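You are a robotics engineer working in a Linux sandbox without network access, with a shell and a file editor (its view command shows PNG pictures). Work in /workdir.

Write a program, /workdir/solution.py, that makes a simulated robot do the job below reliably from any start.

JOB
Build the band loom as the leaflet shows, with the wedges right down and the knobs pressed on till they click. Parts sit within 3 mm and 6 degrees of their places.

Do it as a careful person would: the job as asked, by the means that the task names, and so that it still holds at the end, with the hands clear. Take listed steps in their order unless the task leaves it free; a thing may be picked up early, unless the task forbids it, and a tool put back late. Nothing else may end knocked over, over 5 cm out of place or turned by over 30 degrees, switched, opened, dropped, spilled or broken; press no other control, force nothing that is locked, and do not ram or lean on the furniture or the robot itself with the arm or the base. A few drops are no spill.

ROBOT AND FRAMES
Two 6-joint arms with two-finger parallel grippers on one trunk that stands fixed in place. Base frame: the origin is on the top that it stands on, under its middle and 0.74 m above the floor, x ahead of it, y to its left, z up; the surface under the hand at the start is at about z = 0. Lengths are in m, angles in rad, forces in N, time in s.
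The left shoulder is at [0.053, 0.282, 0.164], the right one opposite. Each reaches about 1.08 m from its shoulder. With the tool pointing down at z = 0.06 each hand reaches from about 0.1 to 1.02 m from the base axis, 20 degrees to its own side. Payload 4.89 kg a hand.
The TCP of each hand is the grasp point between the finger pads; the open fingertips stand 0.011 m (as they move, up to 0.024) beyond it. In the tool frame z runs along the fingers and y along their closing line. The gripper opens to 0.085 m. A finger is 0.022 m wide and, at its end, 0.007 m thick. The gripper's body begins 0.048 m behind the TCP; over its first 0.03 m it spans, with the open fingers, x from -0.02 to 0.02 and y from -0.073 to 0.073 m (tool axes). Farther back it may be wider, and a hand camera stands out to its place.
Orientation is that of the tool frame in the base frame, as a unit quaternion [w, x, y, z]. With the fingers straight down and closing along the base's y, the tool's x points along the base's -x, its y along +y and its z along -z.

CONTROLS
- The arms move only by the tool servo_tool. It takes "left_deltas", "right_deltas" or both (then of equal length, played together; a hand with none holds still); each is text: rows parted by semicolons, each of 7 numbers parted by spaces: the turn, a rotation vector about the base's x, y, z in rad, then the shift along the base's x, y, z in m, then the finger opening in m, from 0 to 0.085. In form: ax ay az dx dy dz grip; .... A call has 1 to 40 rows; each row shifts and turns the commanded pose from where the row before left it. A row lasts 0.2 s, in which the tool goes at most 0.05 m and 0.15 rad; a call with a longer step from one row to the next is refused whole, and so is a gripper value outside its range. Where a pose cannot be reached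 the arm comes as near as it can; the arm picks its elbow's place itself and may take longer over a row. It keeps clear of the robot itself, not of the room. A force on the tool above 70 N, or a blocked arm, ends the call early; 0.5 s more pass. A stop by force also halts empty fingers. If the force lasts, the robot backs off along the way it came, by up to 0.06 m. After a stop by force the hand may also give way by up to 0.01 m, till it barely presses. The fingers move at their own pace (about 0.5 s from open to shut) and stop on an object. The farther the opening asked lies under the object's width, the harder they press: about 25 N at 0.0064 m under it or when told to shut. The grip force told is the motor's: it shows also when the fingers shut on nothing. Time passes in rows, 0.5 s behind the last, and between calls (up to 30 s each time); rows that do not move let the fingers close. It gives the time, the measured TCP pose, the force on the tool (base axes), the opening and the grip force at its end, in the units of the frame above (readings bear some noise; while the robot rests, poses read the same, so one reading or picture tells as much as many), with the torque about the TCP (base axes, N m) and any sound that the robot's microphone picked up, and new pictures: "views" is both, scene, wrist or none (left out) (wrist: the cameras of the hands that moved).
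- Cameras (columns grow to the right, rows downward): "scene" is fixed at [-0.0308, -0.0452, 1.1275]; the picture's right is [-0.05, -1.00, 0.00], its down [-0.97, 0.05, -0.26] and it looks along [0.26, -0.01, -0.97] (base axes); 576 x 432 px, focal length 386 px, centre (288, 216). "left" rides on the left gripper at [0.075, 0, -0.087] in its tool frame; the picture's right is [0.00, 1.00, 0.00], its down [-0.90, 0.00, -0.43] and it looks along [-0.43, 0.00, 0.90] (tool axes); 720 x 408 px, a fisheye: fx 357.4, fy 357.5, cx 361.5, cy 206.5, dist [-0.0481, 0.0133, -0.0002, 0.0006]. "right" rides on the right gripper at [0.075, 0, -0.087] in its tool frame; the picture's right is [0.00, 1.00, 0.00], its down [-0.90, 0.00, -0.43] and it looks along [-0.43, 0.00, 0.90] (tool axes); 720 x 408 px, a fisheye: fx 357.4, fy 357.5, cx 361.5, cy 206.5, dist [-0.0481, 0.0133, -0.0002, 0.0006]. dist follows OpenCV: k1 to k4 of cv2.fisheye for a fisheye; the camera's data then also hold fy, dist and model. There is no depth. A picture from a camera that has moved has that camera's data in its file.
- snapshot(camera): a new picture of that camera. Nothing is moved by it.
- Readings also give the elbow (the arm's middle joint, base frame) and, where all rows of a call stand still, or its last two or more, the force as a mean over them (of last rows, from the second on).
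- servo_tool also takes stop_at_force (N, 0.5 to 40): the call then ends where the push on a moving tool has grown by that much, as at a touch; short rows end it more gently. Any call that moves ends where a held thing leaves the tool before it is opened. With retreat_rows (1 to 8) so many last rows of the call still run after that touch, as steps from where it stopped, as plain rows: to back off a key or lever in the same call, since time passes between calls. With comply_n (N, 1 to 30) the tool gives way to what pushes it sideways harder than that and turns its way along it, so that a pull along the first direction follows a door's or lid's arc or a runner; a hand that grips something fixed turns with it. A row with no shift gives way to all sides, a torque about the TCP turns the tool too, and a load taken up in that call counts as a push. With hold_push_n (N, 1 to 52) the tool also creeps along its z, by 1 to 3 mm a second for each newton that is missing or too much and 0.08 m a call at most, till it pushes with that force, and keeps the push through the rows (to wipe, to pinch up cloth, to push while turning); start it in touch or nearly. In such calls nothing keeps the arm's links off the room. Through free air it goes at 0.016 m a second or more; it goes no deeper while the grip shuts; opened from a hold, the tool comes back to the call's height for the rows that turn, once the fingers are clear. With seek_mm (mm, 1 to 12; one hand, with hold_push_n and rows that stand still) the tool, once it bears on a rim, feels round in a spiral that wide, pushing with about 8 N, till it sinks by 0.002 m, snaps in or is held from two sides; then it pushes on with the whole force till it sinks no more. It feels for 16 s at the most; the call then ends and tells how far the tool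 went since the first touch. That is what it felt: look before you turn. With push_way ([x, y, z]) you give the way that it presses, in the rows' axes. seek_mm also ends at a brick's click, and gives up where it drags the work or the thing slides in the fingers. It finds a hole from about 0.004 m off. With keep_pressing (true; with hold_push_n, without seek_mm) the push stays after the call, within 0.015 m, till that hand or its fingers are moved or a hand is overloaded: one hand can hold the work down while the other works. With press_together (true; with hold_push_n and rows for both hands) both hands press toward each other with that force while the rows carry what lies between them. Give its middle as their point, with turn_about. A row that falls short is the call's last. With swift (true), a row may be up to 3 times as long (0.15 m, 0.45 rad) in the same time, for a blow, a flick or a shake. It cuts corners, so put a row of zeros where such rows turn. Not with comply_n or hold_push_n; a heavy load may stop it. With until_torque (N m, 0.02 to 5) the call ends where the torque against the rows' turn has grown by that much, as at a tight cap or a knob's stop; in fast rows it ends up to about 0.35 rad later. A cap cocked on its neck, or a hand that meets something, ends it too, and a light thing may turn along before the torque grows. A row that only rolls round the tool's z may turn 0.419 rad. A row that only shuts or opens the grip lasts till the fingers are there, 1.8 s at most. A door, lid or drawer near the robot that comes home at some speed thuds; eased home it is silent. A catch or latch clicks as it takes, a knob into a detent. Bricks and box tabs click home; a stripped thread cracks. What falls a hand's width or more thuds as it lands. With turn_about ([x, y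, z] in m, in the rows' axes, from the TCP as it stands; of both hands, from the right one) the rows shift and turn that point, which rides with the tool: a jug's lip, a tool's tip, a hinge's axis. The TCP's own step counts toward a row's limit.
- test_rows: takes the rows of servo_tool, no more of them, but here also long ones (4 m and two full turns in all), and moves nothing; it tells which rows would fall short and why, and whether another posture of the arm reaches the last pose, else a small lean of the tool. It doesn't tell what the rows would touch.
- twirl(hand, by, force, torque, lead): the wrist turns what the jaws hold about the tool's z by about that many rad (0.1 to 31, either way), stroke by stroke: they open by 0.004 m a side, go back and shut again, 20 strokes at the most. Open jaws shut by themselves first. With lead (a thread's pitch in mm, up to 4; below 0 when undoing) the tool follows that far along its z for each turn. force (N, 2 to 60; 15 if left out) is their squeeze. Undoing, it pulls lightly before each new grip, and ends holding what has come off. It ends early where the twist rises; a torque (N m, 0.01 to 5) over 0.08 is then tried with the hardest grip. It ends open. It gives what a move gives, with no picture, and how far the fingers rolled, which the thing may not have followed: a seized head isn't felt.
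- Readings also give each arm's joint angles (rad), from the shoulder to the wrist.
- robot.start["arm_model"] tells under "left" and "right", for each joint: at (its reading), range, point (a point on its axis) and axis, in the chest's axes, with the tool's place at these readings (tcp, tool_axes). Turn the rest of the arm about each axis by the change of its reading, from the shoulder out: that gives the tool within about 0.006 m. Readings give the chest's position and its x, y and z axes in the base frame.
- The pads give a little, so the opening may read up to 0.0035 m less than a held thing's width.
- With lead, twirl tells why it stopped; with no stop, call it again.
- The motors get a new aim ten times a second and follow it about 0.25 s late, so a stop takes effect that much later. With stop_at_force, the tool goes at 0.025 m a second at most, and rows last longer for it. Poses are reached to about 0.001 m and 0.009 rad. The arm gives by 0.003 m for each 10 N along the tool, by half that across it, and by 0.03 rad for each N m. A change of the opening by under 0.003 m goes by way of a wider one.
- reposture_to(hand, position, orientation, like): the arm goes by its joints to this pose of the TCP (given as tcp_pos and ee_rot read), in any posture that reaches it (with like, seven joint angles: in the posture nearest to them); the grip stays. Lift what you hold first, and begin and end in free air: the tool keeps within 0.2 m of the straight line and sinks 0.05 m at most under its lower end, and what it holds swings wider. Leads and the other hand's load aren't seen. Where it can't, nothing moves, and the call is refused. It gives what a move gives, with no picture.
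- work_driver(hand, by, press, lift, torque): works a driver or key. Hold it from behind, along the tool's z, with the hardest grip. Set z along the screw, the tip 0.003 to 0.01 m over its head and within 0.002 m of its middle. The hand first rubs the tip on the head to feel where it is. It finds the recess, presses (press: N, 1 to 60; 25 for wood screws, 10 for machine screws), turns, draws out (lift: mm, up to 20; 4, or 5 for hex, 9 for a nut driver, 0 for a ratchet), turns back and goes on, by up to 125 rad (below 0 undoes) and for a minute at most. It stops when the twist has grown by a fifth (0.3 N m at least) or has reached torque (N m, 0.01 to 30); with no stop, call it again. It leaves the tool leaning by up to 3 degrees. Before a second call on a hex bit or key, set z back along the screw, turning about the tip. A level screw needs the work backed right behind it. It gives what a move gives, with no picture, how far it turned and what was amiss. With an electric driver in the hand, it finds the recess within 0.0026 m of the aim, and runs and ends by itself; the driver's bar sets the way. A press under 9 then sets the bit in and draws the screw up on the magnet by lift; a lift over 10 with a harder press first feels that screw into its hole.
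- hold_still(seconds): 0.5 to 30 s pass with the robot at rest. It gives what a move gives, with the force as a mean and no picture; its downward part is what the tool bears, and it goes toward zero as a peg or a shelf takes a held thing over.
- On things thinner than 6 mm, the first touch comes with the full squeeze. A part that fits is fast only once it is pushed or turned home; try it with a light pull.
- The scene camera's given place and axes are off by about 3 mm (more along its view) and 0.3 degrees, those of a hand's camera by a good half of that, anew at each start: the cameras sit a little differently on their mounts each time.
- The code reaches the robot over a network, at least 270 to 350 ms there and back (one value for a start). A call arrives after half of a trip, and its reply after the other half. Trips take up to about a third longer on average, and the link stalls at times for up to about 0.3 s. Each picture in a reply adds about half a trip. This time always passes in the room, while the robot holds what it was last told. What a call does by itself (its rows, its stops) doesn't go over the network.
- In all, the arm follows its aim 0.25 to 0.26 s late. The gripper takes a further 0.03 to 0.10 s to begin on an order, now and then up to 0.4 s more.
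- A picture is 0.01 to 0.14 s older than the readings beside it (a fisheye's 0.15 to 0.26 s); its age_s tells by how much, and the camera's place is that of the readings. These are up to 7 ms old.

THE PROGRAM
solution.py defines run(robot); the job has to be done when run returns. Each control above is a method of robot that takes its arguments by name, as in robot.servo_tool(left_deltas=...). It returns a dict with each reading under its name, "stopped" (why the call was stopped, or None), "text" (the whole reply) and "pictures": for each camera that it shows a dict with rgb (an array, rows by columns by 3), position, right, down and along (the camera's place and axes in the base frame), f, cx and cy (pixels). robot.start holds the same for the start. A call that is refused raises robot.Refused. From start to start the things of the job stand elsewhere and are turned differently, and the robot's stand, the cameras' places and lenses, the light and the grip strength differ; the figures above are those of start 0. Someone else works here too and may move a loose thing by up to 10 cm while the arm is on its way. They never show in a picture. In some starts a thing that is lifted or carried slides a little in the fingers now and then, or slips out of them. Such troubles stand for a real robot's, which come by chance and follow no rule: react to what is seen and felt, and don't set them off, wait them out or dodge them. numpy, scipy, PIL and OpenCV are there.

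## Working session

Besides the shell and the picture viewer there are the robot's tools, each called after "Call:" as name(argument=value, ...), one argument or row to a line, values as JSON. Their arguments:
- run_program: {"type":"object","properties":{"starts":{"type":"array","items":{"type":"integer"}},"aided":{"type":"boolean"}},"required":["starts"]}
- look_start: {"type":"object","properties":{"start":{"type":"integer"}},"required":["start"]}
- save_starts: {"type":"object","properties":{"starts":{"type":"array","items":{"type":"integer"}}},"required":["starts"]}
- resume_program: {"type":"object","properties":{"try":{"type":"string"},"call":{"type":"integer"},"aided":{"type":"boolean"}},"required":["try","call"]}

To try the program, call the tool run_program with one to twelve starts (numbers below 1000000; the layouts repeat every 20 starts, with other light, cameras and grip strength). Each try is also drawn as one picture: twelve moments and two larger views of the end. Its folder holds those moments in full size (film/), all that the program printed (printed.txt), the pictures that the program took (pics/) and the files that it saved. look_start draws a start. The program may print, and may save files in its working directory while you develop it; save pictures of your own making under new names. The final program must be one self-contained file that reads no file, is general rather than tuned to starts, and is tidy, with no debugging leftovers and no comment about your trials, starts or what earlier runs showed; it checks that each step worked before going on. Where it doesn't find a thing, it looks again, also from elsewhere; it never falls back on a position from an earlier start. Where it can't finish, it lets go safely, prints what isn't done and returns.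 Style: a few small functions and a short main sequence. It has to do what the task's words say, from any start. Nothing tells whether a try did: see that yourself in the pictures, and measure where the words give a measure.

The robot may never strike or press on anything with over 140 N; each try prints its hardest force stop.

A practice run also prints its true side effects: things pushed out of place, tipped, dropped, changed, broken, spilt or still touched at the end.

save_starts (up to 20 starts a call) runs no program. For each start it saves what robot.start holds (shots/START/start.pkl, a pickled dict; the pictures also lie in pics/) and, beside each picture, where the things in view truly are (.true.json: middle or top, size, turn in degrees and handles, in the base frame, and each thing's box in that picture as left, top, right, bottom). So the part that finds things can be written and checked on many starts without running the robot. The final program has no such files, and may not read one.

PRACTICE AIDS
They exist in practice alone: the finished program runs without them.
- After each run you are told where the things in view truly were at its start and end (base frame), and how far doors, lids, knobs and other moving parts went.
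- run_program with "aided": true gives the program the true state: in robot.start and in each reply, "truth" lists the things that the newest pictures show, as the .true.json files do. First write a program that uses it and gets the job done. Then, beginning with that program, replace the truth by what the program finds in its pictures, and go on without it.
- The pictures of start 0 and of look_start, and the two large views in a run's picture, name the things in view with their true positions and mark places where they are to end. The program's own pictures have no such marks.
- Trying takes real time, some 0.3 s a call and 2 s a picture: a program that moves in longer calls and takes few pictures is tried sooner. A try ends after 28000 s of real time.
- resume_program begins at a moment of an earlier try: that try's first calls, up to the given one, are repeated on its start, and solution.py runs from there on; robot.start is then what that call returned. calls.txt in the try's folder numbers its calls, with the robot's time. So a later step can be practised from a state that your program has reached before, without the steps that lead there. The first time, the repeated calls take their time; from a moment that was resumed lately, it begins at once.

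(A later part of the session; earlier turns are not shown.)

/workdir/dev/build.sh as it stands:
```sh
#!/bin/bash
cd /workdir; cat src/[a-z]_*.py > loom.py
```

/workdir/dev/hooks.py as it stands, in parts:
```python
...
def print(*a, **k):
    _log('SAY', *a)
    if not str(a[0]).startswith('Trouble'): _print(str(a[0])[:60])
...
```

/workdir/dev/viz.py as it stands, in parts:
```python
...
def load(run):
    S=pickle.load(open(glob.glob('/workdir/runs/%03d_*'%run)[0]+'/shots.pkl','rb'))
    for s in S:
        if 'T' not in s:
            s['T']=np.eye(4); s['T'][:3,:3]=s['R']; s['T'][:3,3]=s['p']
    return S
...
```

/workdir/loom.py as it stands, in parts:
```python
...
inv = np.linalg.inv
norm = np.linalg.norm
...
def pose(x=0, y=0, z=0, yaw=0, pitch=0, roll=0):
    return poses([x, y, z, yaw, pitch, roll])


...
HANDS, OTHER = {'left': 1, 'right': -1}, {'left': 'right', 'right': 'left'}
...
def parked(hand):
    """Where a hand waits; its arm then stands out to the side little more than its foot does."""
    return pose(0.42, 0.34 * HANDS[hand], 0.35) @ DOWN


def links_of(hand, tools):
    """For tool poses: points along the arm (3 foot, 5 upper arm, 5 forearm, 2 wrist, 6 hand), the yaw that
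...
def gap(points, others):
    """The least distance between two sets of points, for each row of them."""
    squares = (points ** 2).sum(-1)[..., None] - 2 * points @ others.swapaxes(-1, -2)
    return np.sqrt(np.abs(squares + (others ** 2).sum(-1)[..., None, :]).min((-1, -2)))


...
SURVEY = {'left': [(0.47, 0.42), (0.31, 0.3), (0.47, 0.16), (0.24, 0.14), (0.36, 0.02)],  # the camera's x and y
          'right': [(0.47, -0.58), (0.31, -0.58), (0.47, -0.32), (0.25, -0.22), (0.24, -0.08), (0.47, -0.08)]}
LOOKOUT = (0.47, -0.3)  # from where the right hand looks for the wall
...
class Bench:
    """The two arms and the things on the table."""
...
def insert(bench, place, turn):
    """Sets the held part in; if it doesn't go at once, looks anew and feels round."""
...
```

```bash
cd /workdir; cat src/j_job.py src/g_plan.py
```

```text
# ---------------------------------------------------------------- handling a part

WIGGLES = np.array([0, 2.2, -2.2]) * MM


def take(bench, thing, way, freedom=None):
    """Looks at the thing from just before the arm's grasp, goes to it along the way and grips it."""
    arm, grasp, name = bench.arm, bench.arm.grasp, NAMES[thing.shape]
    arm.opening = grasp.opening
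    bench.travel(pose(*-HOVER * way) @ thing.pose @ grasp.tool)
    if not bench.refit(thing, [arm.view()], freedom=freedom):
        raise Trouble(f'the {name} is not where it was')
    arm.follow([pose(*-0.8 * HOVER * way) @ thing.pose @ grasp.tool])
    if arm.push(0.8 * HOVER * way, 5 * MM) > 4.5 * MM:
        raise Trouble(f'the fingers met something on their way to the {name}')
    arm.grip(0)
    if abs(arm.width - grasp.width + 1 * MM) > 4 * MM:
        raise Trouble(f'the grip missed the {name}')
    arm.hold(thing)


def pick(bench, thing, plan):
    """Takes the thing from above as planned."""
    if not np.isfinite(plan.cost):
        raise Trouble(f'there is no way to move the {NAMES[thing.shape]}')
    bench.focus, thing.pose = thing, thing.pose @ plan.source_turn
    bench.use(plan.hand).grasp = plan.grasp
    take(bench, thing, -UP)
    draw_out(bench)


def draw_out(bench):
    """Draws a held part that is partly in a place back out of it."""
    arm, base = bench.arm, bench.base.pose
    for place in bench.free_places():
        back = (place.entry - inv(base) @ arm.held.pose)[:3, 3]
        if place.shape is arm.held.shape and 0 < -back @ place.way < 0.05 and norm(np.cross(back, place.way)) < 6 * MM:
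            arm.follow([pose(*base[:3, :3] @ place.way * (back @ place.way)) @ arm.tool], 0.005)


def goes_home(arm, home, way, overshoot, shifts=()):
    """Pushes the held part along the way, wiggling it by the shifts while it stops short; tells whether it got home."""
    def arrives(force):
        depth = (home - arm.held.pose)[:3, 3] @ way + overshoot
        return arm.push(way * depth, 2 * MM, force) < overshoot + 5.5 * MM

    return arrives(5) or any(arm.wiggle(shift) or arrives(13) for shift in shifts)


def set_down(bench, T, shifts=()):
    """Carries the held thing to T, lowers it till it touches and lets go."""
    arm, thing = bench.arm, bench.arm.held
    bench.travel(raised(T @ inv(arm.offset), 28 * MM))
    if not goes_home(arm, T, -UP, 3 * MM, shifts):
        raise Trouble(f'the {NAMES[thing.shape]} met something on its way down')
    arm.release()
    thing.pose = T


def spot_for(bench, thing, first):
    """A free spot outside the building's room, from where the thing can go on to its place."""
    shape, terrain = thing.shape, bench.terrain(thing)
    reserved = [(BASE, T) for T in drag_path(bench.base.pose, [bench.site])[0]] + [(SITE, bench.site)]
    onward = [costs_into(place, bench.site[None], terrain)[0] for place in bench.free_places() if place.shape is shape]
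    return free_spot(shape, first, np.min(onward, 0), thing.pose[:3, 3], bench.terrain(thing, also=reserved))


def lay_down(bench):
    """Sets what the hand holds down on a free spot."""
    arm, thing = bench.arm, bench.arm.held
    in_use = [[hand == arm.hand and grasp is arm.grasp for grasp in GRASPS[thing.shape]] for hand in HANDS]
    spot = spot_for(bench, thing, np.where(in_use, 0, np.inf))
    set_down(bench, spot @ plan_move(thing.shape, spot, [spot], bench.terrain(thing), [arm.grasp], [arm.hand]).target_turn)


def stand_up(bench, thing):
    """Picks a toppled part up by an end, passes it to the other hand, and sets it down upright."""
    meetings = {hand: pose(0.33, 0, 0.17, roll=45 * DEG * side) for hand, side in HANDS.items()}
    plan = min((plan_move(thing.shape, thing.pose, [T], bench.terrain(thing), TOPPLED[thing.shape], [hand])
                for hand, T in meetings.items()), key=lambda plan: plan.cost)
    pick(bench, thing, plan)
    giver, taker = bench.arm, bench.arms[OTHER[plan.hand]]
    bench.travel(meetings[plan.hand] @ plan.target_turn @ inv(giver.offset))
    bench.arm, taker.grasp = taker, min(GRASPS[thing.shape][:2], key=lambda grasp: (thing.pose @ grasp.tool)[0, 0])
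    try:
        take(bench, thing, -thing.pose[:3, 2], ([1, 1, 3], [2, 2, 1]))
    finally:
        leaving = giver if taker.held else taker
        bench.arm = leaving
        leaving.release(-1.6 * leaving.tool[:3, 2])
        bench.use(OTHER[leaving.hand])
    taker.source = None
    lay_down(bench)


def put_aside(bench, thing):
    """Moves the thing to a free spot where it can be taken well."""
    bench.focus, terrain = thing, bench.terrain(thing)
    thing.moves += 1
    if thing.moves > 6:
        raise Trouble(f'no good spot was found for the {NAMES[thing.shape]}')
    if thing.shape in TOPPLED and thing.pose[2, 2] < 0.7:
        return stand_up(bench, thing)
    spot = spot_for(bench, thing, costs_at(thing.shape, thing.pose[None], terrain)[0])
    plan = plan_move(thing.shape, thing.pose, [spot], terrain)
    pick(bench, thing, plan)
    set_down(bench, spot @ plan.target_turn)


def in_the_way(bench, shape, places):
    """The loose parts that stand where the shape would at one of the places."""
    return [thing for thing in bench.loose() if overlaps(thing.shape, thing.pose, shape, np.array(places)).any()]


def drag(bench, path):
    """Drags the base along as much of the path as one grasp allows."""
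    base, terrain = bench.base, bench.terrain(bench.base)
    plan = plan_move(BASE, base.pose, path, terrain)
    if not np.isfinite(plan.cost) and len(path) > 2:
        return drag(bench, path[:-1])
    pick(bench, base, plan)
    bench.arm.follow(list(path @ plan.grasp.tool), 0.008)
    bench.arm.release()
    base.pose = path[-1]
    if not bench.refit(base, [bench.arm.view()]):
        raise Trouble('the base did not follow the hand')


def make_room(bench):
    """Drags the base to where the loom can be built, if it isn't there, and clears its way first."""
    base, loose = bench.base, bench.all(SIDE) + bench.all(KNOB)
    bench.site = choose_site(base.pose, [(thing.shape, thing.pose) for thing in loose], bench.solids(),
                             bench.terrain(base, *loose))
    for _ in range(3):
        distance, angle = deviation(BASE, base.pose, bench.site)
        if distance > 8 * MM or angle > 4 * DEG:
            path = drag_path(base.pose, [bench.site])[0]
            for thing in in_the_way(bench, BASE, path):
                put_aside(bench, thing)
            drag(bench, path)
    bench.has_room = True


# ---------------------------------------------------------------- putting a part in its place

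PROBES = np.array([(0, 0), (0, 0), (1, 0), (-1, 0), (0, 1), (0, -1), (2, 0), (-2, 0), (0, 2), (0, -2)]) * MM


def look_in_hand(bench, view):
    """Measures how the held thing sits between the fingers."""
    arm, thing = bench.arm, bench.arm.held
    freedom = freedom_of([0.5, 2, 0.5], [1.5, 0.4, 2.5], arm.tool, thing.pose[:3, 3] - arm.tool[:3, 3])
    found = fit(thing.shape, thing.pose, [view], bench.solids(thing), freedom)
    if found.quality > FAIR_FIT:
        thing.pose, arm.offset = found.pose, inv(arm.tool) @ found.pose


def loom_frame(bench, place, view):
    """Where the base is according to the parts that carry the place, as the view shows them."""
    if not bench.refit(bench.base, [view]):
        raise Trouble('the loom is not where it was')
    if place.shape in (SIDE, WEDGE):
        return bench.base.pose
    y, notches = place.home[1, 3], []
    for side in sorted(bench.all(SIDE), key=lambda side: side.place.home[0, 3]):
        found = fit(SIDE, side.pose, [view], bench.solids(side), freedom_of([0, 0, 0.2], [0.6, 0.4, 0], side.pose))
        notches.append(apply(found.pose if found.quality > GOOD_FIT else side.pose, np.array([[y, 0, 0]]))[0])
    a, b = notches
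    return pose(*(a + b)[:2] / 2, 0, np.arctan2(*(b - a)[1::-1])) @ pose(y=-y)


def stand_on_table(arm):
    """Lowers the held side till its foot lies flat on the table, which tells how it sits in the hand."""
    if arm.push(-14 * MM * UP, 2 * MM) < 1.5 * MM:
        raise Trouble('the side did not meet the table')
    arm.offset = inv(arm.tool) @ pose(*arm.held.pose[:2, 3], 0, heading(arm.held.pose))


def catches(bench, place, way):
    """Starts the held part on its tenons or stub. A miss meets no force, for the loom is light, but shifts it."""
    before = bench.base.pose @ place.home
    bench.arm.push(way * place.lead, 2 * MM)
    seen = bench.refit(bench.base, [bench.arm.view()])
    return seen and (bench.base.pose @ place.home - before)[:3, 3] @ way < place.lead / 3.5


def goes_in(bench, frame, place, turn, probe):
    """Sets the held part in from the place's entry, off its middle by the probe; tells whether it went home."""
    arm, way = bench.arm, frame[:3, :3] @ place.way
    entry = pose(*probe[0] * frame[:3, 1] + probe[1] * np.cross(way, frame[:3, 1])) @ frame @ place.entry @ turn
    if place.shape is SIDE:
        arm.bring(raised(entry, 8 * MM))
        stand_on_table(arm)
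    else:
        arm.bring(entry)
    if not place.lead or catches(bench, place, way):
        if goes_home(arm, bench.base.pose @ place.home, way, place.overshoot, () if place.lead else WIGGLES):
            return True
    arm.bring(entry)
    return False


def insert(bench, place, turn):
    """Sets the held part in; if it doesn't go at once, looks anew and feels round."""
    arm = bench.arm
    for tries, probe in enumerate(PROBES if place.lead else PROBES[:3]):
        view = arm.view()
        arm.offset, arm.held.pose = arm.first_offset, arm.tool @ arm.first_offset
        if tries % 2 or place.shape is KNOB:
            look_in_hand(bench, view)
        if goes_in(bench, loom_frame(bench, place, view), place, turn, probe):
            return
    raise Trouble(f'the {NAMES[place.shape]} does not go in')


def sits(bench, thing, place, views):
    """Whether the views show the thing in the place; one view alone tells less exactly."""
    alone = len(views) == 1
    thing.place, thing.pose = None, bench.base.pose @ place.home
    freedom = [0.7 if alone else 2] * 3, (2, 2, 1 if alone else 2)
    if bench.refit(thing, views, freedom=freedom) and bench.is_in(thing, place, alone * 1 * MM):
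        thing.place, thing.pose = place, bench.base.pose @ place.home
    return thing.place is place


def choose_move(bench, places):
    """The best loose part for one of the places, that place, the plan, and what must be moved first."""
    shape, base, options = places[0].shape, bench.base.pose, []
    for thing, place in itertools.product([thing for thing in bench.loose() if thing.shape is shape], places):
        targets = [base @ place.hover, base @ place.home]
        blockers = [other for other in in_the_way(bench, shape, targets) if other is not thing and shape is SIDE]
        plan = plan_move(shape, thing.pose, targets, bench.terrain(thing, *blockers))
        cost = (min(plan.cost, 50) + 10 * len(blockers) + 10 * norm((thing.pose - targets[0])[:3, 3])
                + (plan.hand != bench.arm.hand) + 100 * (not thing.seen))
        options.append((cost, thing, place, plan, blockers))
    _, thing, place, plan, blockers = min(options, key=lambda option: option[0])
    if shape is SIDE:
        blockers += [other for other in in_the_way(bench, SITE, [base]) if other.shape is KNOB and other.moves < 2]
    return thing, place, plan, blockers + [thing] * int(plan.cost > 12 + 10 * thing.moves)


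def mount(bench, places):
    """Puts a loose part in one of the places, or first moves one from where it hinders or is hard to take."""
    bench.site = bench.base.pose
    thing, place, plan, to_move = choose_move(bench, places)
    if to_move:
        return put_aside(bench, to_move[0])
    pick(bench, thing, plan)
    bench.travel(bench.base.pose @ place.hover @ plan.target_turn @ inv(bench.arm.offset))
    insert(bench, place, plan.target_turn)
    bench.arm.release()
    view = bench.arm.view()
    if not (bench.refit(bench.base, [view]) and sits(bench, thing, place, [view])):
        raise Trouble(f'the {NAMES[thing.shape]} does not sit in its place')


def click_knob(bench, knob):
    """Pinches the knob against the side till it clicks."""
    bench.focus, pinches = knob, PINCHES[np.sign(knob.place.home[1, 3])]
    costs = grasp_costs(pinches, TURNS[BASE], bench.base.pose[None], bench.terrain(knob, *bench.all(BEAM)))
    costs = costs[0, :, :, 0] + [[hand != bench.arm.hand] for hand in HANDS]
    if not np.isfinite(costs.min()):
        raise Trouble('there is no way to pinch the knob')
    h, g = np.unravel_index(costs.argmin(), costs.shape)
    arm = bench.use(list(HANDS)[h])
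    arm.grasp, arm.opening = pinches[g], pinches[g].opening
    bench.travel(raised(bench.base.pose @ arm.grasp.tool, HOVER))
    if arm.push(-HOVER * UP, 5 * MM) > 4.5 * MM:
        raise Trouble('the fingers met something on their way to the knob')
    heard = any('snap' in reply['text'] for reply in (arm.grip(0), arm.send(STILL * 3)))
    knob.clicked = heard or abs(arm.width - arm.grasp.width) < 1 * MM
    arm.release()
    bench.refit(bench.base, [arm.view()])
    if not knob.clicked:
        raise Trouble('the knob did not click')


# ---------------------------------------------------------------- the job

MAX_TROUBLES = 12


def inspect(bench):
    """Looks at the loom from three sides; a part that doesn't sit counts as loose again."""
    views = bench.look_around(bench.base.pose[:3, 3], 0.3, 3)
    if not (views and bench.refit(bench.base, views)):
        raise Trouble('the loom is not where it was')
    for thing in bench.mounted():
        if not sits(bench, thing, thing.place, views):
            bench.focus, thing.clicked = thing, False
            raise Trouble(f'the {NAMES[thing.shape]} does not sit in its place')


def free_hand(bench):
    """Puts what the hand holds back where it came from or, if that failed before, on a free spot."""
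    arm = bench.arm
    if arm.held and arm.held is not bench.base:
        draw_out(bench)
        source, arm.source, arm.offset = arm.source, None, arm.first_offset
        lay_down(bench) if source is None else set_down(bench, source, WIGGLES)
    elif arm.grasp:
        arm.release()


def take_stock(bench):
    """Finds out where things are after a trouble."""
    free_hand(bench)
    thing = bench.focus
    thing.seen = bool(thing.place)
    bench.look_again(thing.pose[:3, 3])
    if not (thing.seen and bench.base.seen):
        bench.locate(Volume(sum(bench.survey(0.03).values(), [])), [bench.base] + bench.loose())
    for thing, place in itertools.product(bench.loose(), bench.free_places()):
        if thing.seen and thing.shape is place.shape and bench.is_in(thing, place):
            thing.place, thing.pose = place, bench.base.pose @ place.home
    bench.has_room = bool(bench.mounted())


def build(bench):
    """Does what is left of the leaflet's steps, in their order."""
    if not bench.has_room:
        make_room(bench)
    while True:
        for knob in bench.all(KNOB):
            if knob.place and not knob.clicked:
                click_knob(bench, knob)
        free = bench.free_places()
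        if not free:
            return inspect(bench)
        mount(bench, [place for place in free if place.shape is free[0].shape])


def attempt(bench, *steps):
    """Takes the steps; tells whether all of them worked."""
    try:
        for step in steps:
            step(bench)
    except (Trouble, bench.robot.Refused) as trouble:
        print(f'Trouble: {trouble}.')
        return False
    return True


def run(robot):
    bench = Bench(robot)
    done = any(attempt(bench, take_stock if bench.explored else Bench.explore, build) for _ in range(MAX_TROUBLES))
    if not attempt(bench, free_hand):
        attempt(bench, lambda bench: bench.arm.release())
    attempt(bench, Bench.park)
    missing = [f'{NAMES[place.shape]} not in place' for place in bench.free_places()]
    missing += ['knob not clicked' for knob in bench.all(KNOB) if knob.place and not knob.clicked]
    print('The loom is built.' if done else f'Not done: {", ".join(missing) or "the last check"}.')
# ---------------------------------------------------------------- how the parts are held and where they belong

Grasp = namedtuple('Grasp', 'tool width opening')
Plan = namedtuple('Plan', 'cost hand grasp source_turn target_turn')


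def grasps(tips, width, opening, leans=(0, 20, -20), yaw=0, roll=0):
    """Grasps in a part's frame, with the fingertips at tips (mm), leaning (degrees) about their closing line."""
    frames = [pose(*np.multiply(tips, MM), yaw * DEG, 0, roll * DEG) @ pose(pitch=lean * DEG) for lean in leans]
    return [Grasp(frame @ flip @ DOWN @ pose(z=-finger_tip(width * MM)), width * MM, opening * MM)
            for frame in frames for flip in HALF_TURNS]


GRASPS = {
    BASE: [grasp for x in (-88, 88) for y in (-34, 34) for grasp in grasps((x, y, 16), 30, 46, [0])],
    SIDE: grasps((0, 0, 40), 14, 36),
    WEDGE: (grasps((0, 0, 61), 8, 28, [0]) + grasps((0, 0, 66), 8, 28, (20, -20, 45, -45))
            + grasps((0, -4.5, 56), 20, 34, [45], 90)),
    BEAM: grasps((0, 0, -7), 22, 36, [0]) + grasps((0, 0, -5), 22, 36, (20, -20)),
    KNOB: grasps((3, 0, -5), 39, 51, [0]) + grasps((-1.3, 0, -7.8), 39, 51, [-45]) + grasps((5, 0, 0), 39, 53, [-90]),
    HEDDLE: grasps((0, 0, 67), 12, 32),
    SHUTTLE: grasps((0, 0, 14), 11, 22, (0, 20, -20, 40, -40))}
TOPPLED = {shape: grasps((-x, y, z), *fingers, roll=90) + grasps((x, y, z), *fingers, roll=90)  # near an end
           for shape, (x, y, z), *fingers in [(SIDE, (45, 2, 33), 66, 80), (HEDDLE, (77, 3, 15), 30, 42),
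                                              (SHUTTLE, (45, 3, 13.3), 26, 40)]}
PINCHES = {y: grasps((84.5, y * 67.5, 44), 30, 58, [0], 90) for y in (-1, 1)}  # of a knob against its side
TURNS = {BASE: HALF_TURNS[:1], BEAM: HALF_TURNS[:1],  # the turns that leave a shape the same
         KNOB: np.array([flip @ pose(roll=roll * DEG) for flip in HALF_TURNS for roll in range(0, 360, 20)])}


def turns_of(shape):
    return TURNS.get(shape, HALF_TURNS)


class Place:
    """Where a part belongs in the base's frame (mm, degrees), how far out and up from there it begins to go
    in (entry) and is looked at before (hover), and after what lead a part that slides on has caught."""

    def __init__(self, shape, x, y, z, yaw, entry, hover, lead=0):
        self.shape, self.home, self.lead = shape, pose(x * MM, y * MM, z * MM, yaw * DEG), lead * MM
        self.entry, self.hover = (pose(np.sign(x) * out * MM, 0, up * MM) @ self.home for out, up in (entry, hover))
        self.way = unit(self.home[:3, 3] - self.entry[:3, 3])
        self.overshoot = (1 if shape is KNOB else 3) * MM


STEPS = [[Place(SIDE, x, 0, 0, 90, (41.5, 0), (56, 8), 14) for x in (-72.6, 72.6)],
         [Place(WEDGE, x, y, 10, 90, (0, 25), (6, 34)) for x in (-84, 84) for y in (-34, 34)],
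         [Place(BEAM, 0, y, 52, 0, (0, 26), (0, 35)) for y in (-92, 92)],
         [Place(KNOB, 93.2, y, 52, 0, (20, 0), (30, 0), 9) for y in (-92, 92)],
         [Place(HEDDLE, 0, 0, 40, 0, (0, 31), (0, 39))],
         [Place(SHUTTLE, 0, -62, 47.6, 0, (0, 24), (0, 32))]]
SITE = Shape(block(-144, 144, -114, 114, 0, 66))  # the room that the building takes


@lru_cache
def loom_with(places):
    """The shape of the base with parts in those places."""
    parts = [(BASE, pose())] + [(place.shape, place.home) for place in places]
    firm = BASE, SIDE, WEDGE
    return joined([part for part in parts if part[0] in firm], [part for part in parts if part[0] not in firm])


def grasp_costs(choices, turns, places, terrain):
    """The strain by place, hand, grasp and turn."""
    turned = (places[:, None] @ turns).reshape(-1, 4, 4)
    costs = [[strain(hand, turned @ grasp.tool, grasp.opening, terrain) for grasp in choices] for hand in HANDS]
    return np.reshape(costs, (2, len(choices), len(places), len(turns))).transpose(2, 0, 1, 3)


def costs_at(shape, places, terrain):
    """The strain by place, hand and grasp, with the shape turned as suits best."""
    return grasp_costs(GRASPS[shape], turns_of(shape), places, terrain).min(-1)


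@lru_cache
def meets_loom(place):
    """By grasp and turn, whether the hand at the place would meet the parts of the steps before."""
    base, earlier = pose(0.3), itertools.takewhile(lambda step: place not in step, STEPS)
    terrain = Terrain(0, [(BASE, base)] + [(other.shape, base @ other.home) for step in earlier for other in step])
    homes = base @ place.home @ turns_of(place.shape)
    return np.array([terrain.lifts(apply(homes @ grasp.tool, hand_hull(grasp.opening)))[:, 0] > -2 * MM
                     for grasp in GRASPS[place.shape]])


def costs_into(place, bases, terrain):
    """The strain of setting a part in the place, by the base's pose, hand and grasp."""
    choices = GRASPS[place.shape], turns_of(place.shape)
    costs = np.maximum(*(grasp_costs(*choices, bases @ T, terrain) for T in (place.hover, place.home)))
    return np.where(meets_loom(place), np.inf, costs).min(-1)


def plan_move(shape, source, targets, terrain, choices=None, hands=HANDS):
    """The best of the hands and grasps to take the shape from the source through the targets."""
    turns, choices = turns_of(shape), choices or GRASPS[shape]
    costs = grasp_costs(choices, turns, np.array([source, *targets]), terrain)
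    plans = []
    for (h, hand), (g, grasp) in itertools.product(enumerate(HANDS), enumerate(choices)):
        first, last = (links_of(hand, T @ turns @ grasp.tool)[1] for T in (source, targets[-1]))
        total = costs[0, h, g][:, None] + costs[1:, h, g].max(0) + 0.5 * np.abs(first[:, None] - last)
        a, b = np.unravel_index(total.argmin(), total.shape)
        plans.append(Plan(total[a, b], hand, grasp, turns[a], turns[b]))
    return min((plan for plan in plans if plan.hand in hands), key=lambda plan: plan.cost)


def overlaps(shape, T, other, places, margin=8 * MM):
    """For each of the other's places, whether the shape at T stands within the margin of it."""
    points = apply(inv(places) @ T, shape.outline)
    points[..., 2] = other.middle[2]
    return inside(points, np.array([[other.low, other.high]]), margin).any(-1)


def free_spot(shape, first, onward, near, terrain):
    """A spot on the table near a point, with grasps that also suit the costs (by hand and grasp) of the
    first pick and of the onward move."""
    numbers = RANDOM.uniform([0.1, -0.8, 0, -np.pi, 0, 0], [0.52, 0.6, 0, np.pi, 0, 0], (15000, 6))
    numbers[:, [2, 4, 5]] = RANDOM.choice(STANDS[shape], len(numbers))
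    spots = poses(numbers)
    crowded = terrain.lifts(apply(spots, shape.outline) * [1, 1, 0]) > 0
    costs = 8 * norm(spots[:, :2, 3] - near[:2], axis=1) + crowded @ [100, 100, 5, 2]
    some = np.argsort(costs + RANDOM.uniform(0, 3, len(costs)))[:300]
    there = costs_at(shape, spots[some], terrain)
    costs = (costs[some] + (first + there).min((1, 2)) + np.minimum((there + onward).min((1, 2)), 20)
             + np.minimum(there, 10).mean((1, 2)))
    if costs.min() > 100:
        raise Trouble(f'there is no way to move the {NAMES[shape]}')
    return spots[some[costs.argmin()]]


def drag_path(start, sites, count=8):
    """The base's poses on the straight way to each of the sites."""
    ends = np.array([[*T[:3, 3], heading(start) + wrapped(heading(T) - heading(start)), 0, 0] for T in [start, *sites]])
    return poses(np.linspace(ends[0], ends[1:], count, axis=1))


def room_costs(base, sites, loose, terrain):
    """For each site, what it costs to drag the base there and to clear the way and the room."""
    swept, shifts = drag_path(base, sites)[:, 1:], np.abs(sites - base)[:, :2]
    dragged = shifts.max((1, 2)) > 1e-6
    costs = 1.5 * dragged + 15 * norm(shifts[..., 3], axis=1) + 1.7 * norm(shifts[..., 0], axis=1)
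    costs += (terrain.lifts(apply(sites, SITE.outline[::2]) * [1, 1, 0]) > 0) @ [100, 20, 2, 1]
    costs += 100 * (terrain.lifts(apply(swept, BASE.outline[::3]) * [1, 1, 0])[..., 1] > 0).any(1)
    for shape, T in loose:
        in_way = overlaps(shape, T, BASE, swept).any(1) & dragged
        costs += np.maximum(in_way * (4 if shape is SIDE else 2), overlaps(shape, T, SITE, sites))
    return costs


def work_costs(sites, sources, terrain):
    """For each site, the strain of all the steps there."""
    costs = [grasp_costs(pinches, TURNS[BASE], sites, terrain).min((1, 2, 3)) for pinches in PINCHES.values()]
    for step in STEPS:
        shape = step[0].shape
        first = np.minimum(costs_at(shape, np.array([T for kind, T in sources if kind is shape]), terrain), 8).min(0)
        costs += [(costs_into(place, sites, terrain) + (shape is not KNOB) * first).min((1, 2)) for place in step]
    return 0.5 * np.minimum(costs, 100).sum(0)


def choose_site(base, loose, sources, terrain):
    """Where the base is best built on: near where it is, with room and reach for every step and few of
    the loose things in the way. The terrain holds neither them nor the base."""
    def score(numbers):
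        return -room_costs(base, poses(numbers), loose, terrain) - work_costs(poses(numbers), sources, terrain)

    spread = np.array([0.06, 0.09, 0, 0.9, 0, 0])
    numbers = [*base[:3, 3], heading(base), 0, 0] + RANDOM.normal(size=(4000, 6)) * spread * (np.arange(4000) > 0)[:, None]
    costs = room_costs(base, poses(numbers), loose, terrain)
    numbers = numbers[np.union1d(np.argsort(costs + RANDOM.uniform(0, 20, len(costs)))[:160], 0)]
    return pose(*climb(score, numbers[np.argsort(-score(numbers))[:4]], spread / 6, rounds=3, tries=10)[0])
```

```bash
cd /workdir; export OMP_NUM_THREADS=1; bash dev/build.sh; cat dev/hooks.py; cat dev/t_survey.py; cat > /tmp/e.py <<'E'
import sys,pickle; sys.path.insert(0,'/workdir')
from loom import *
import glob
st=pickle.load(open('shots/0/start.pkl','rb'))
class R: start=st
b=Bench(R)
for hand in HANDS:
  for (x,y) in SURVEY[hand]+([LOOKOUT] if hand=='right' else []):
    tools=(pose(x, y, 0.49, pitch=1.5 * (0.47 - x))@pose(yaw=-np.pi / 2, roll=np.pi) @ inv(b.arms[hand].mount))[None]
    points,yaw,slack=links_of(hand,tools)
    d=[gap(points[:, 14:], points[:, :7]) - 0.125,
                 gap(points[:, 6:], links_of(OTHER[hand], parked(OTHER[hand])[None])[0]) - 0.14,
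                 norm(points[..., :2], axis=-1).min(1) - 0.08, points[:, 3:, 1].min(1)]
    print(hand,x,y,tools[0,:3,3].round(3),'yaw',np.degrees(yaw).round(0),'slack',slack.round(2),np.round(np.ravel(d),3))
E
python3 /tmp/e.py
```

```text
# ======================= development hooks
import pickle as _pk, time as _tm, sys as _sys, traceback as _tb
_LOG = open('log.txt', 'w'); _VIEWS = []; _FITS = []; _ST = dict(truth=None, calls=0, t=0)
def _log(*a): __import__('builtins').print('[%d]' % _ST['calls'], *a, file=_LOG, flush=True)
def _r(v, k=1000, d=1): return ' '.join(('%.' + str(d) + 'f') % (x * k) for x in np.ravel(v))
_TN = {BASE: 'loom base', SIDE: 'loom side', WEDGE: 'loom wedge', BEAM: 'loom beam', KNOB: 'beam knob', HEDDLE: 'heddle', SHUTTLE: 'stick shuttle', RACK: 'wedge holder', CRADLE: 'beam holder'}
def _nm(shape): return NAMES.get(shape, 'kit' if shape is FULL_RACK else 'loom')
def _terr(shape, T, views):
    if shape not in NAMES: shape = RACK if shape is FULL_RACK else BASE
    c = apply(T, shape.middle[None])[0]
    L = [np.array(t['centre']) for v in views for t in (v.truth or []) if t['name'] == _TN[shape]]
    if not L: return ''
    return 'err ' + _r(c - min(L, key=lambda p: norm(p - c)), d=0)
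class _Robot:
    def __init__(s, r): s.r = r; s.start = r.start; s.Refused = r.Refused
    def __getattr__(s, n):
        def f(**k):
            d = getattr(s.r, n)(**k); _ST['calls'] += 1
            if d.get('pictures'): _ST['truth'] = d.get('truth')
            if 't' in d: _ST['t'] = d['t']; _ST['last'] = d
            extra = [l[:110] for l in d.get('text', '').split('\n') if l.startswith('heard') or 'reach' in l]
            if d.get('stopped') or extra: _log('      !', str(d.get('stopped'))[:60], extra)
            return d
        return f
_view = Arm.view
def _v(s):
    v = _view(s); v.truth = _ST['truth']; v.index = len(_VIEWS); v.hand = s.hand
    _VIEWS.append(dict(pic={k: x for k, x in v.picture.items() if k != 'rgb'}, tool=v.tool, opening=v.opening, hand=s.hand, truth=v.truth, call=_ST['calls']))
    return v
Arm.view = _v
_fit = fit
def fit(shape, T, views, others, freedom):
    f = _fit(shape, T, views, others, freedom); who = _sys._getframe(1).f_code.co_name
    if who in ('refit', 'look_in_hand', 'loom_frame'):
        up = _sys._getframe(2).f_code.co_name if who == 'refit' else 'hand' if who == 'look_in_hand' else 'notch'
        d = twist_between(T, f.pose); m = apply(f.pose, shape.middle[None]) - apply(T, shape.middle[None])
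        _log('    fit#%d %s %s v%s q%.2f n%d d %s / %s' % (len(_FITS), up[:6], _nm(shape), ','.join(str(v.index) for v in views), f.quality, f.count, _r(m @ T[:3, :3]), _r(d[:3] @ T[:3, :3], 1 / DEG)), _terr(shape, f.pose, views))
        _FITS.append(dict(who=up, shape=_nm(shape), places=[sum(STEPS, []).index(t.place) for t in _ST['bench'].mounted()], T=T, views=[v.index for v in views], cams=[v.camera for v in views], others=[(NAMES[s], P) for s, P in others], freedom=freedom, result=tuple(f)))
    return f
def _wrap(obj, name, before=None, after=None):
    f = obj[name] if isinstance(obj, dict) else getattr(obj, name)
    def g(*a, **k):
        if before: _log(before(*a, **k))
        r = f(*a, **k)
        if after: _log(after(r, *a, **k))
        return r
    g.__name__ = name
    obj.__setitem__(name, g) if isinstance(obj, dict) else setattr(obj, name, g)
_G = globals()
_wrap(_G, 'search', after=lambda r, s, vol, *a: '  search %s q%.2f n%d at %s %s' % (_nm(s), r.quality, r.count, _r(r.pose[:3, 3], d=0), _terr(s, r.pose, vol.views)))
_wrap(_G, 'calibrate', after=lambda r, T, v: 'calibrate %s %s' % (['%s | %s' % (_r(twist_between(np.eye(4), c)[:3]), _r(c[:3, 3])) for c in r[1].values()], _terr(BASE, r[0], sum(v.values(), []))))
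_wrap(_G, 'choose_site', after=lambda r, base, *a: 'site %s %d' % (_r((r - base)[:2, 3], d=0), wrapped(heading(r) - heading(base)) / DEG))
_wrap(_G, 'pick', before=lambda b, t, p: 'PICK %s %s at %s lean %d cost %.1f t=%d cpu=%d' % (NAMES[t.shape], p.hand, _r(t.pose[:3, 3], d=0), np.arccos(np.clip(-(t.pose @ p.source_turn @ p.grasp.tool)[2, 2], -1, 1)) / DEG, p.cost, _ST['t'], _tm.process_time()))
_wrap(_G, 'stand_up', before=lambda b, t: 'STAND UP ' + NAMES[t.shape])
_wrap(_G, 'put_aside', before=lambda b, t: 'ASIDE ' + NAMES[t.shape])
_wrap(_G, 'insert', before=lambda b, p, t: '  insert %s' % _r(p.home[:3, 3], d=0))
_wrap(_G, 'inspect', before=lambda b: 'INSPECT')
_wrap(_G, 'click_knob', before=lambda b, k: 'CLICK')
_wrap(_G, 'catches', after=lambda r, *a: '    catches %s' % r)
_wrap(_G, 'find_wall', after=lambda r, *a: 'wall %.3f' % r)
_print = print
def print(*a, **k):
    _log('SAY', *a)
    if not str(a[0]).startswith('Trouble'): _print(str(a[0])[:60])
_isin = Bench.is_in
def _ii(b, t, p, *a):
    r = _isin(b, t, p, *a); d = deviation(t.shape, t.pose, b.base.pose @ p.home)
    if d[0] < 0.03: _log('  is_in %s %s %.1f %.1f' % (NAMES[t.shape], r, d[0] * 1000, d[1] / DEG))
    return r
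Bench.is_in = _ii
_bi = Bench.__init__
def _b(s, r): _ST['bench'] = s; _bi(s, r)
Bench.__init__ = _b
_wrap(Arm, 'push', after=lambda r, s, sh, *a: '    push %.0f left %.1f f %s' % (norm(sh) * 1000, r * 1000, _r(_ST['last'][s.hand + '_ft_force'], 1)))
_wrap(Arm, 'wiggle', after=lambda r, s, sh: '    wiggle %.1f -> z %.1f f %s' % (sh * 1000, s.held.pose[2, 3] * 1000, _r(_ST['last'][s.hand + '_ft_force'], 1)))
_wrap(Arm, 'grip', after=lambda r, s, o: '    grip %.0f -> %.1f' % (o * 1000, s.width * 1000))
_wrap(Arm, 'bring', after=lambda r, s, g: '    bring %s' % _r(twist_between(s.held.pose, g)))
_mg = Bench.map_ground
def _m(s, vol):
    _mg(s, vol); h = np.maximum(np.maximum(s.fixed, s.clutter), heights_of(s.solids()))
    cv2.imwrite('ground.png', (np.sqrt(np.clip(h / 0.27, 0, 1)) * 255).astype(np.uint8)[::-1, ::-1])
Bench.map_ground = _m
_run = run
def run(robot):
    try: _run(_Robot(robot))
    except Exception: _log('CRASH', _tb.format_exc()); print('CRASH')
    _log('END t=%d cpu=%d' % (_ST['t'], _tm.process_time()))
    _pk.dump(dict(views=_VIEWS, fits=_FITS), open('dump.pkl', 'wb'))
MAX_TROUBLES = 4
"""replays the search of the survey: t_survey.py RUN:START ..."""
from viz import *
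import re,time
TN={BASE:'loom base',SIDE:'loom side',WEDGE:'loom wedge',BEAM:'loom beam',KNOB:'beam knob',HEDDLE:'heddle',SHUTTLE:'stick shuttle',RACK:'wedge holder',CRADLE:'beam holder'}
def replay(run,start,quiet=False):
    d=rundir(run,start); D=Dump(d); log=open(d+'/log.txt').read()
    m=re.search(r'\[(\d+)\] calibrate',log) or re.search(r'\[(\d+)\] SAY',log); last=int(m.group(1))
    D.corr={}; V=[D.view(k) for k,v in enumerate(D.V) if v['call']<=last][1:]
    high=[v for v in V if v.camera[2,3]>0.48]
    b=Bench.__new__(Bench); b.things=[Thing(s) for s in INVENTORY]; b.base=b.focus=b.things[0]; b.fixed,b.clutter=np.zeros((2,*CELLS),np.float32)
    b.wall=find_wall([v for v in high if v.hand=='right']); t=time.time()
    f=search(BASE,Volume(high,8*MM),[]); out='%d:%d base q%.2f'%(run,start,f.quality)
    views={h:[v for v in V if v.hand==h] for h in HANDS}
    b.base.pose,C=calibrate(f.pose,views); b.base.seen=True
    for v in V: v.camera=v.camera@C[v.hand]
    vol=Volume(V); b.find_rack(vol); Q={}; s0=loom.search
    def s1(shape,*a):
        r=s0(shape,*a); Q.setdefault(shape,[]).append(r.quality); return r
    loom.search=s1; b.locate(vol,b.things); loom.search=s0; b.map_ground(V)
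    for th in b.things:
        c=apply(th.pose,th.shape.middle[None])[0]; L=[t_['centre'] for v in V for t_ in v.truth or [] if t_['name']==TN[th.shape]]
        e=min(norm(c-p) for p in L)*1000 if L else -1
        q=Q[th.shape].pop(0) if Q.get(th.shape) else None
        if q is not None or e>4: out+=' %s %s%s'%(NAMES[th.shape][:3],'' if q is None else '%.2f'%q,' ERR%d'%e if e>4 else '')
    if not quiet: print(out,'%.0fs'%(time.time()-t),flush=True)
    return b,V
if __name__=='__main__':
    for a in sys.argv[1:]:
        try: replay(*map(int,a.split(':')))
        except Trouble as e: print(a,e)
left 0.47 0.42 [0.44  0.419 0.378] yaw [180.] slack [0.68] [0.268 0.307 0.122 0.183]
left 0.31 0.3 [0.255 0.299 0.389] yaw [180.] slack [-0.25] [0.164 0.412 0.195 0.253]
left 0.47 0.16 [0.44  0.159 0.378] yaw [-180.] slack [0.42] [0.344 0.28  0.213 0.119]
left 0.24 0.14 [0.174 0.139 0.395] yaw [-180.] slack [1.48] [0.225 0.275 0.115 0.099]
left 0.36 0.02 [0.312 0.019 0.385] yaw [-180.] slack [1.54] [ 0.345  0.167  0.121 -0.021]
right 0.47 -0.58 [ 0.44  -0.581  0.378] yaw [-180.] slack [1.8] [ 0.276  0.319  0.11  -0.622]
right 0.31 -0.58 [ 0.255 -0.581  0.389] yaw [-180.] slack [0.72] [ 0.15   0.263  0.056 -0.622]
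right 0.47 -0.32 [ 0.44  -0.321  0.378] yaw [-180.] slack [-0.18] [ 0.296  0.382  0.19  -0.443]
right 0.25 -0.22 [ 0.186 -0.221  0.394] yaw [180.] slack [0.67] [ 0.177  0.353  0.175 -0.548]
right 0.24 -0.08 [ 0.174 -0.081  0.395] yaw [180.] slack [1.81] [ 0.263  0.224  0.091 -0.548]
right 0.47 -0.08 [ 0.44  -0.081  0.378] yaw [180.] slack [0.84] [ 0.357  0.202  0.21  -0.457]
right 0.47 -0.3 [ 0.44  -0.301  0.378] yaw [-180.] slack [-0.35] [ 0.305  0.398  0.199 -0.43 ]
```

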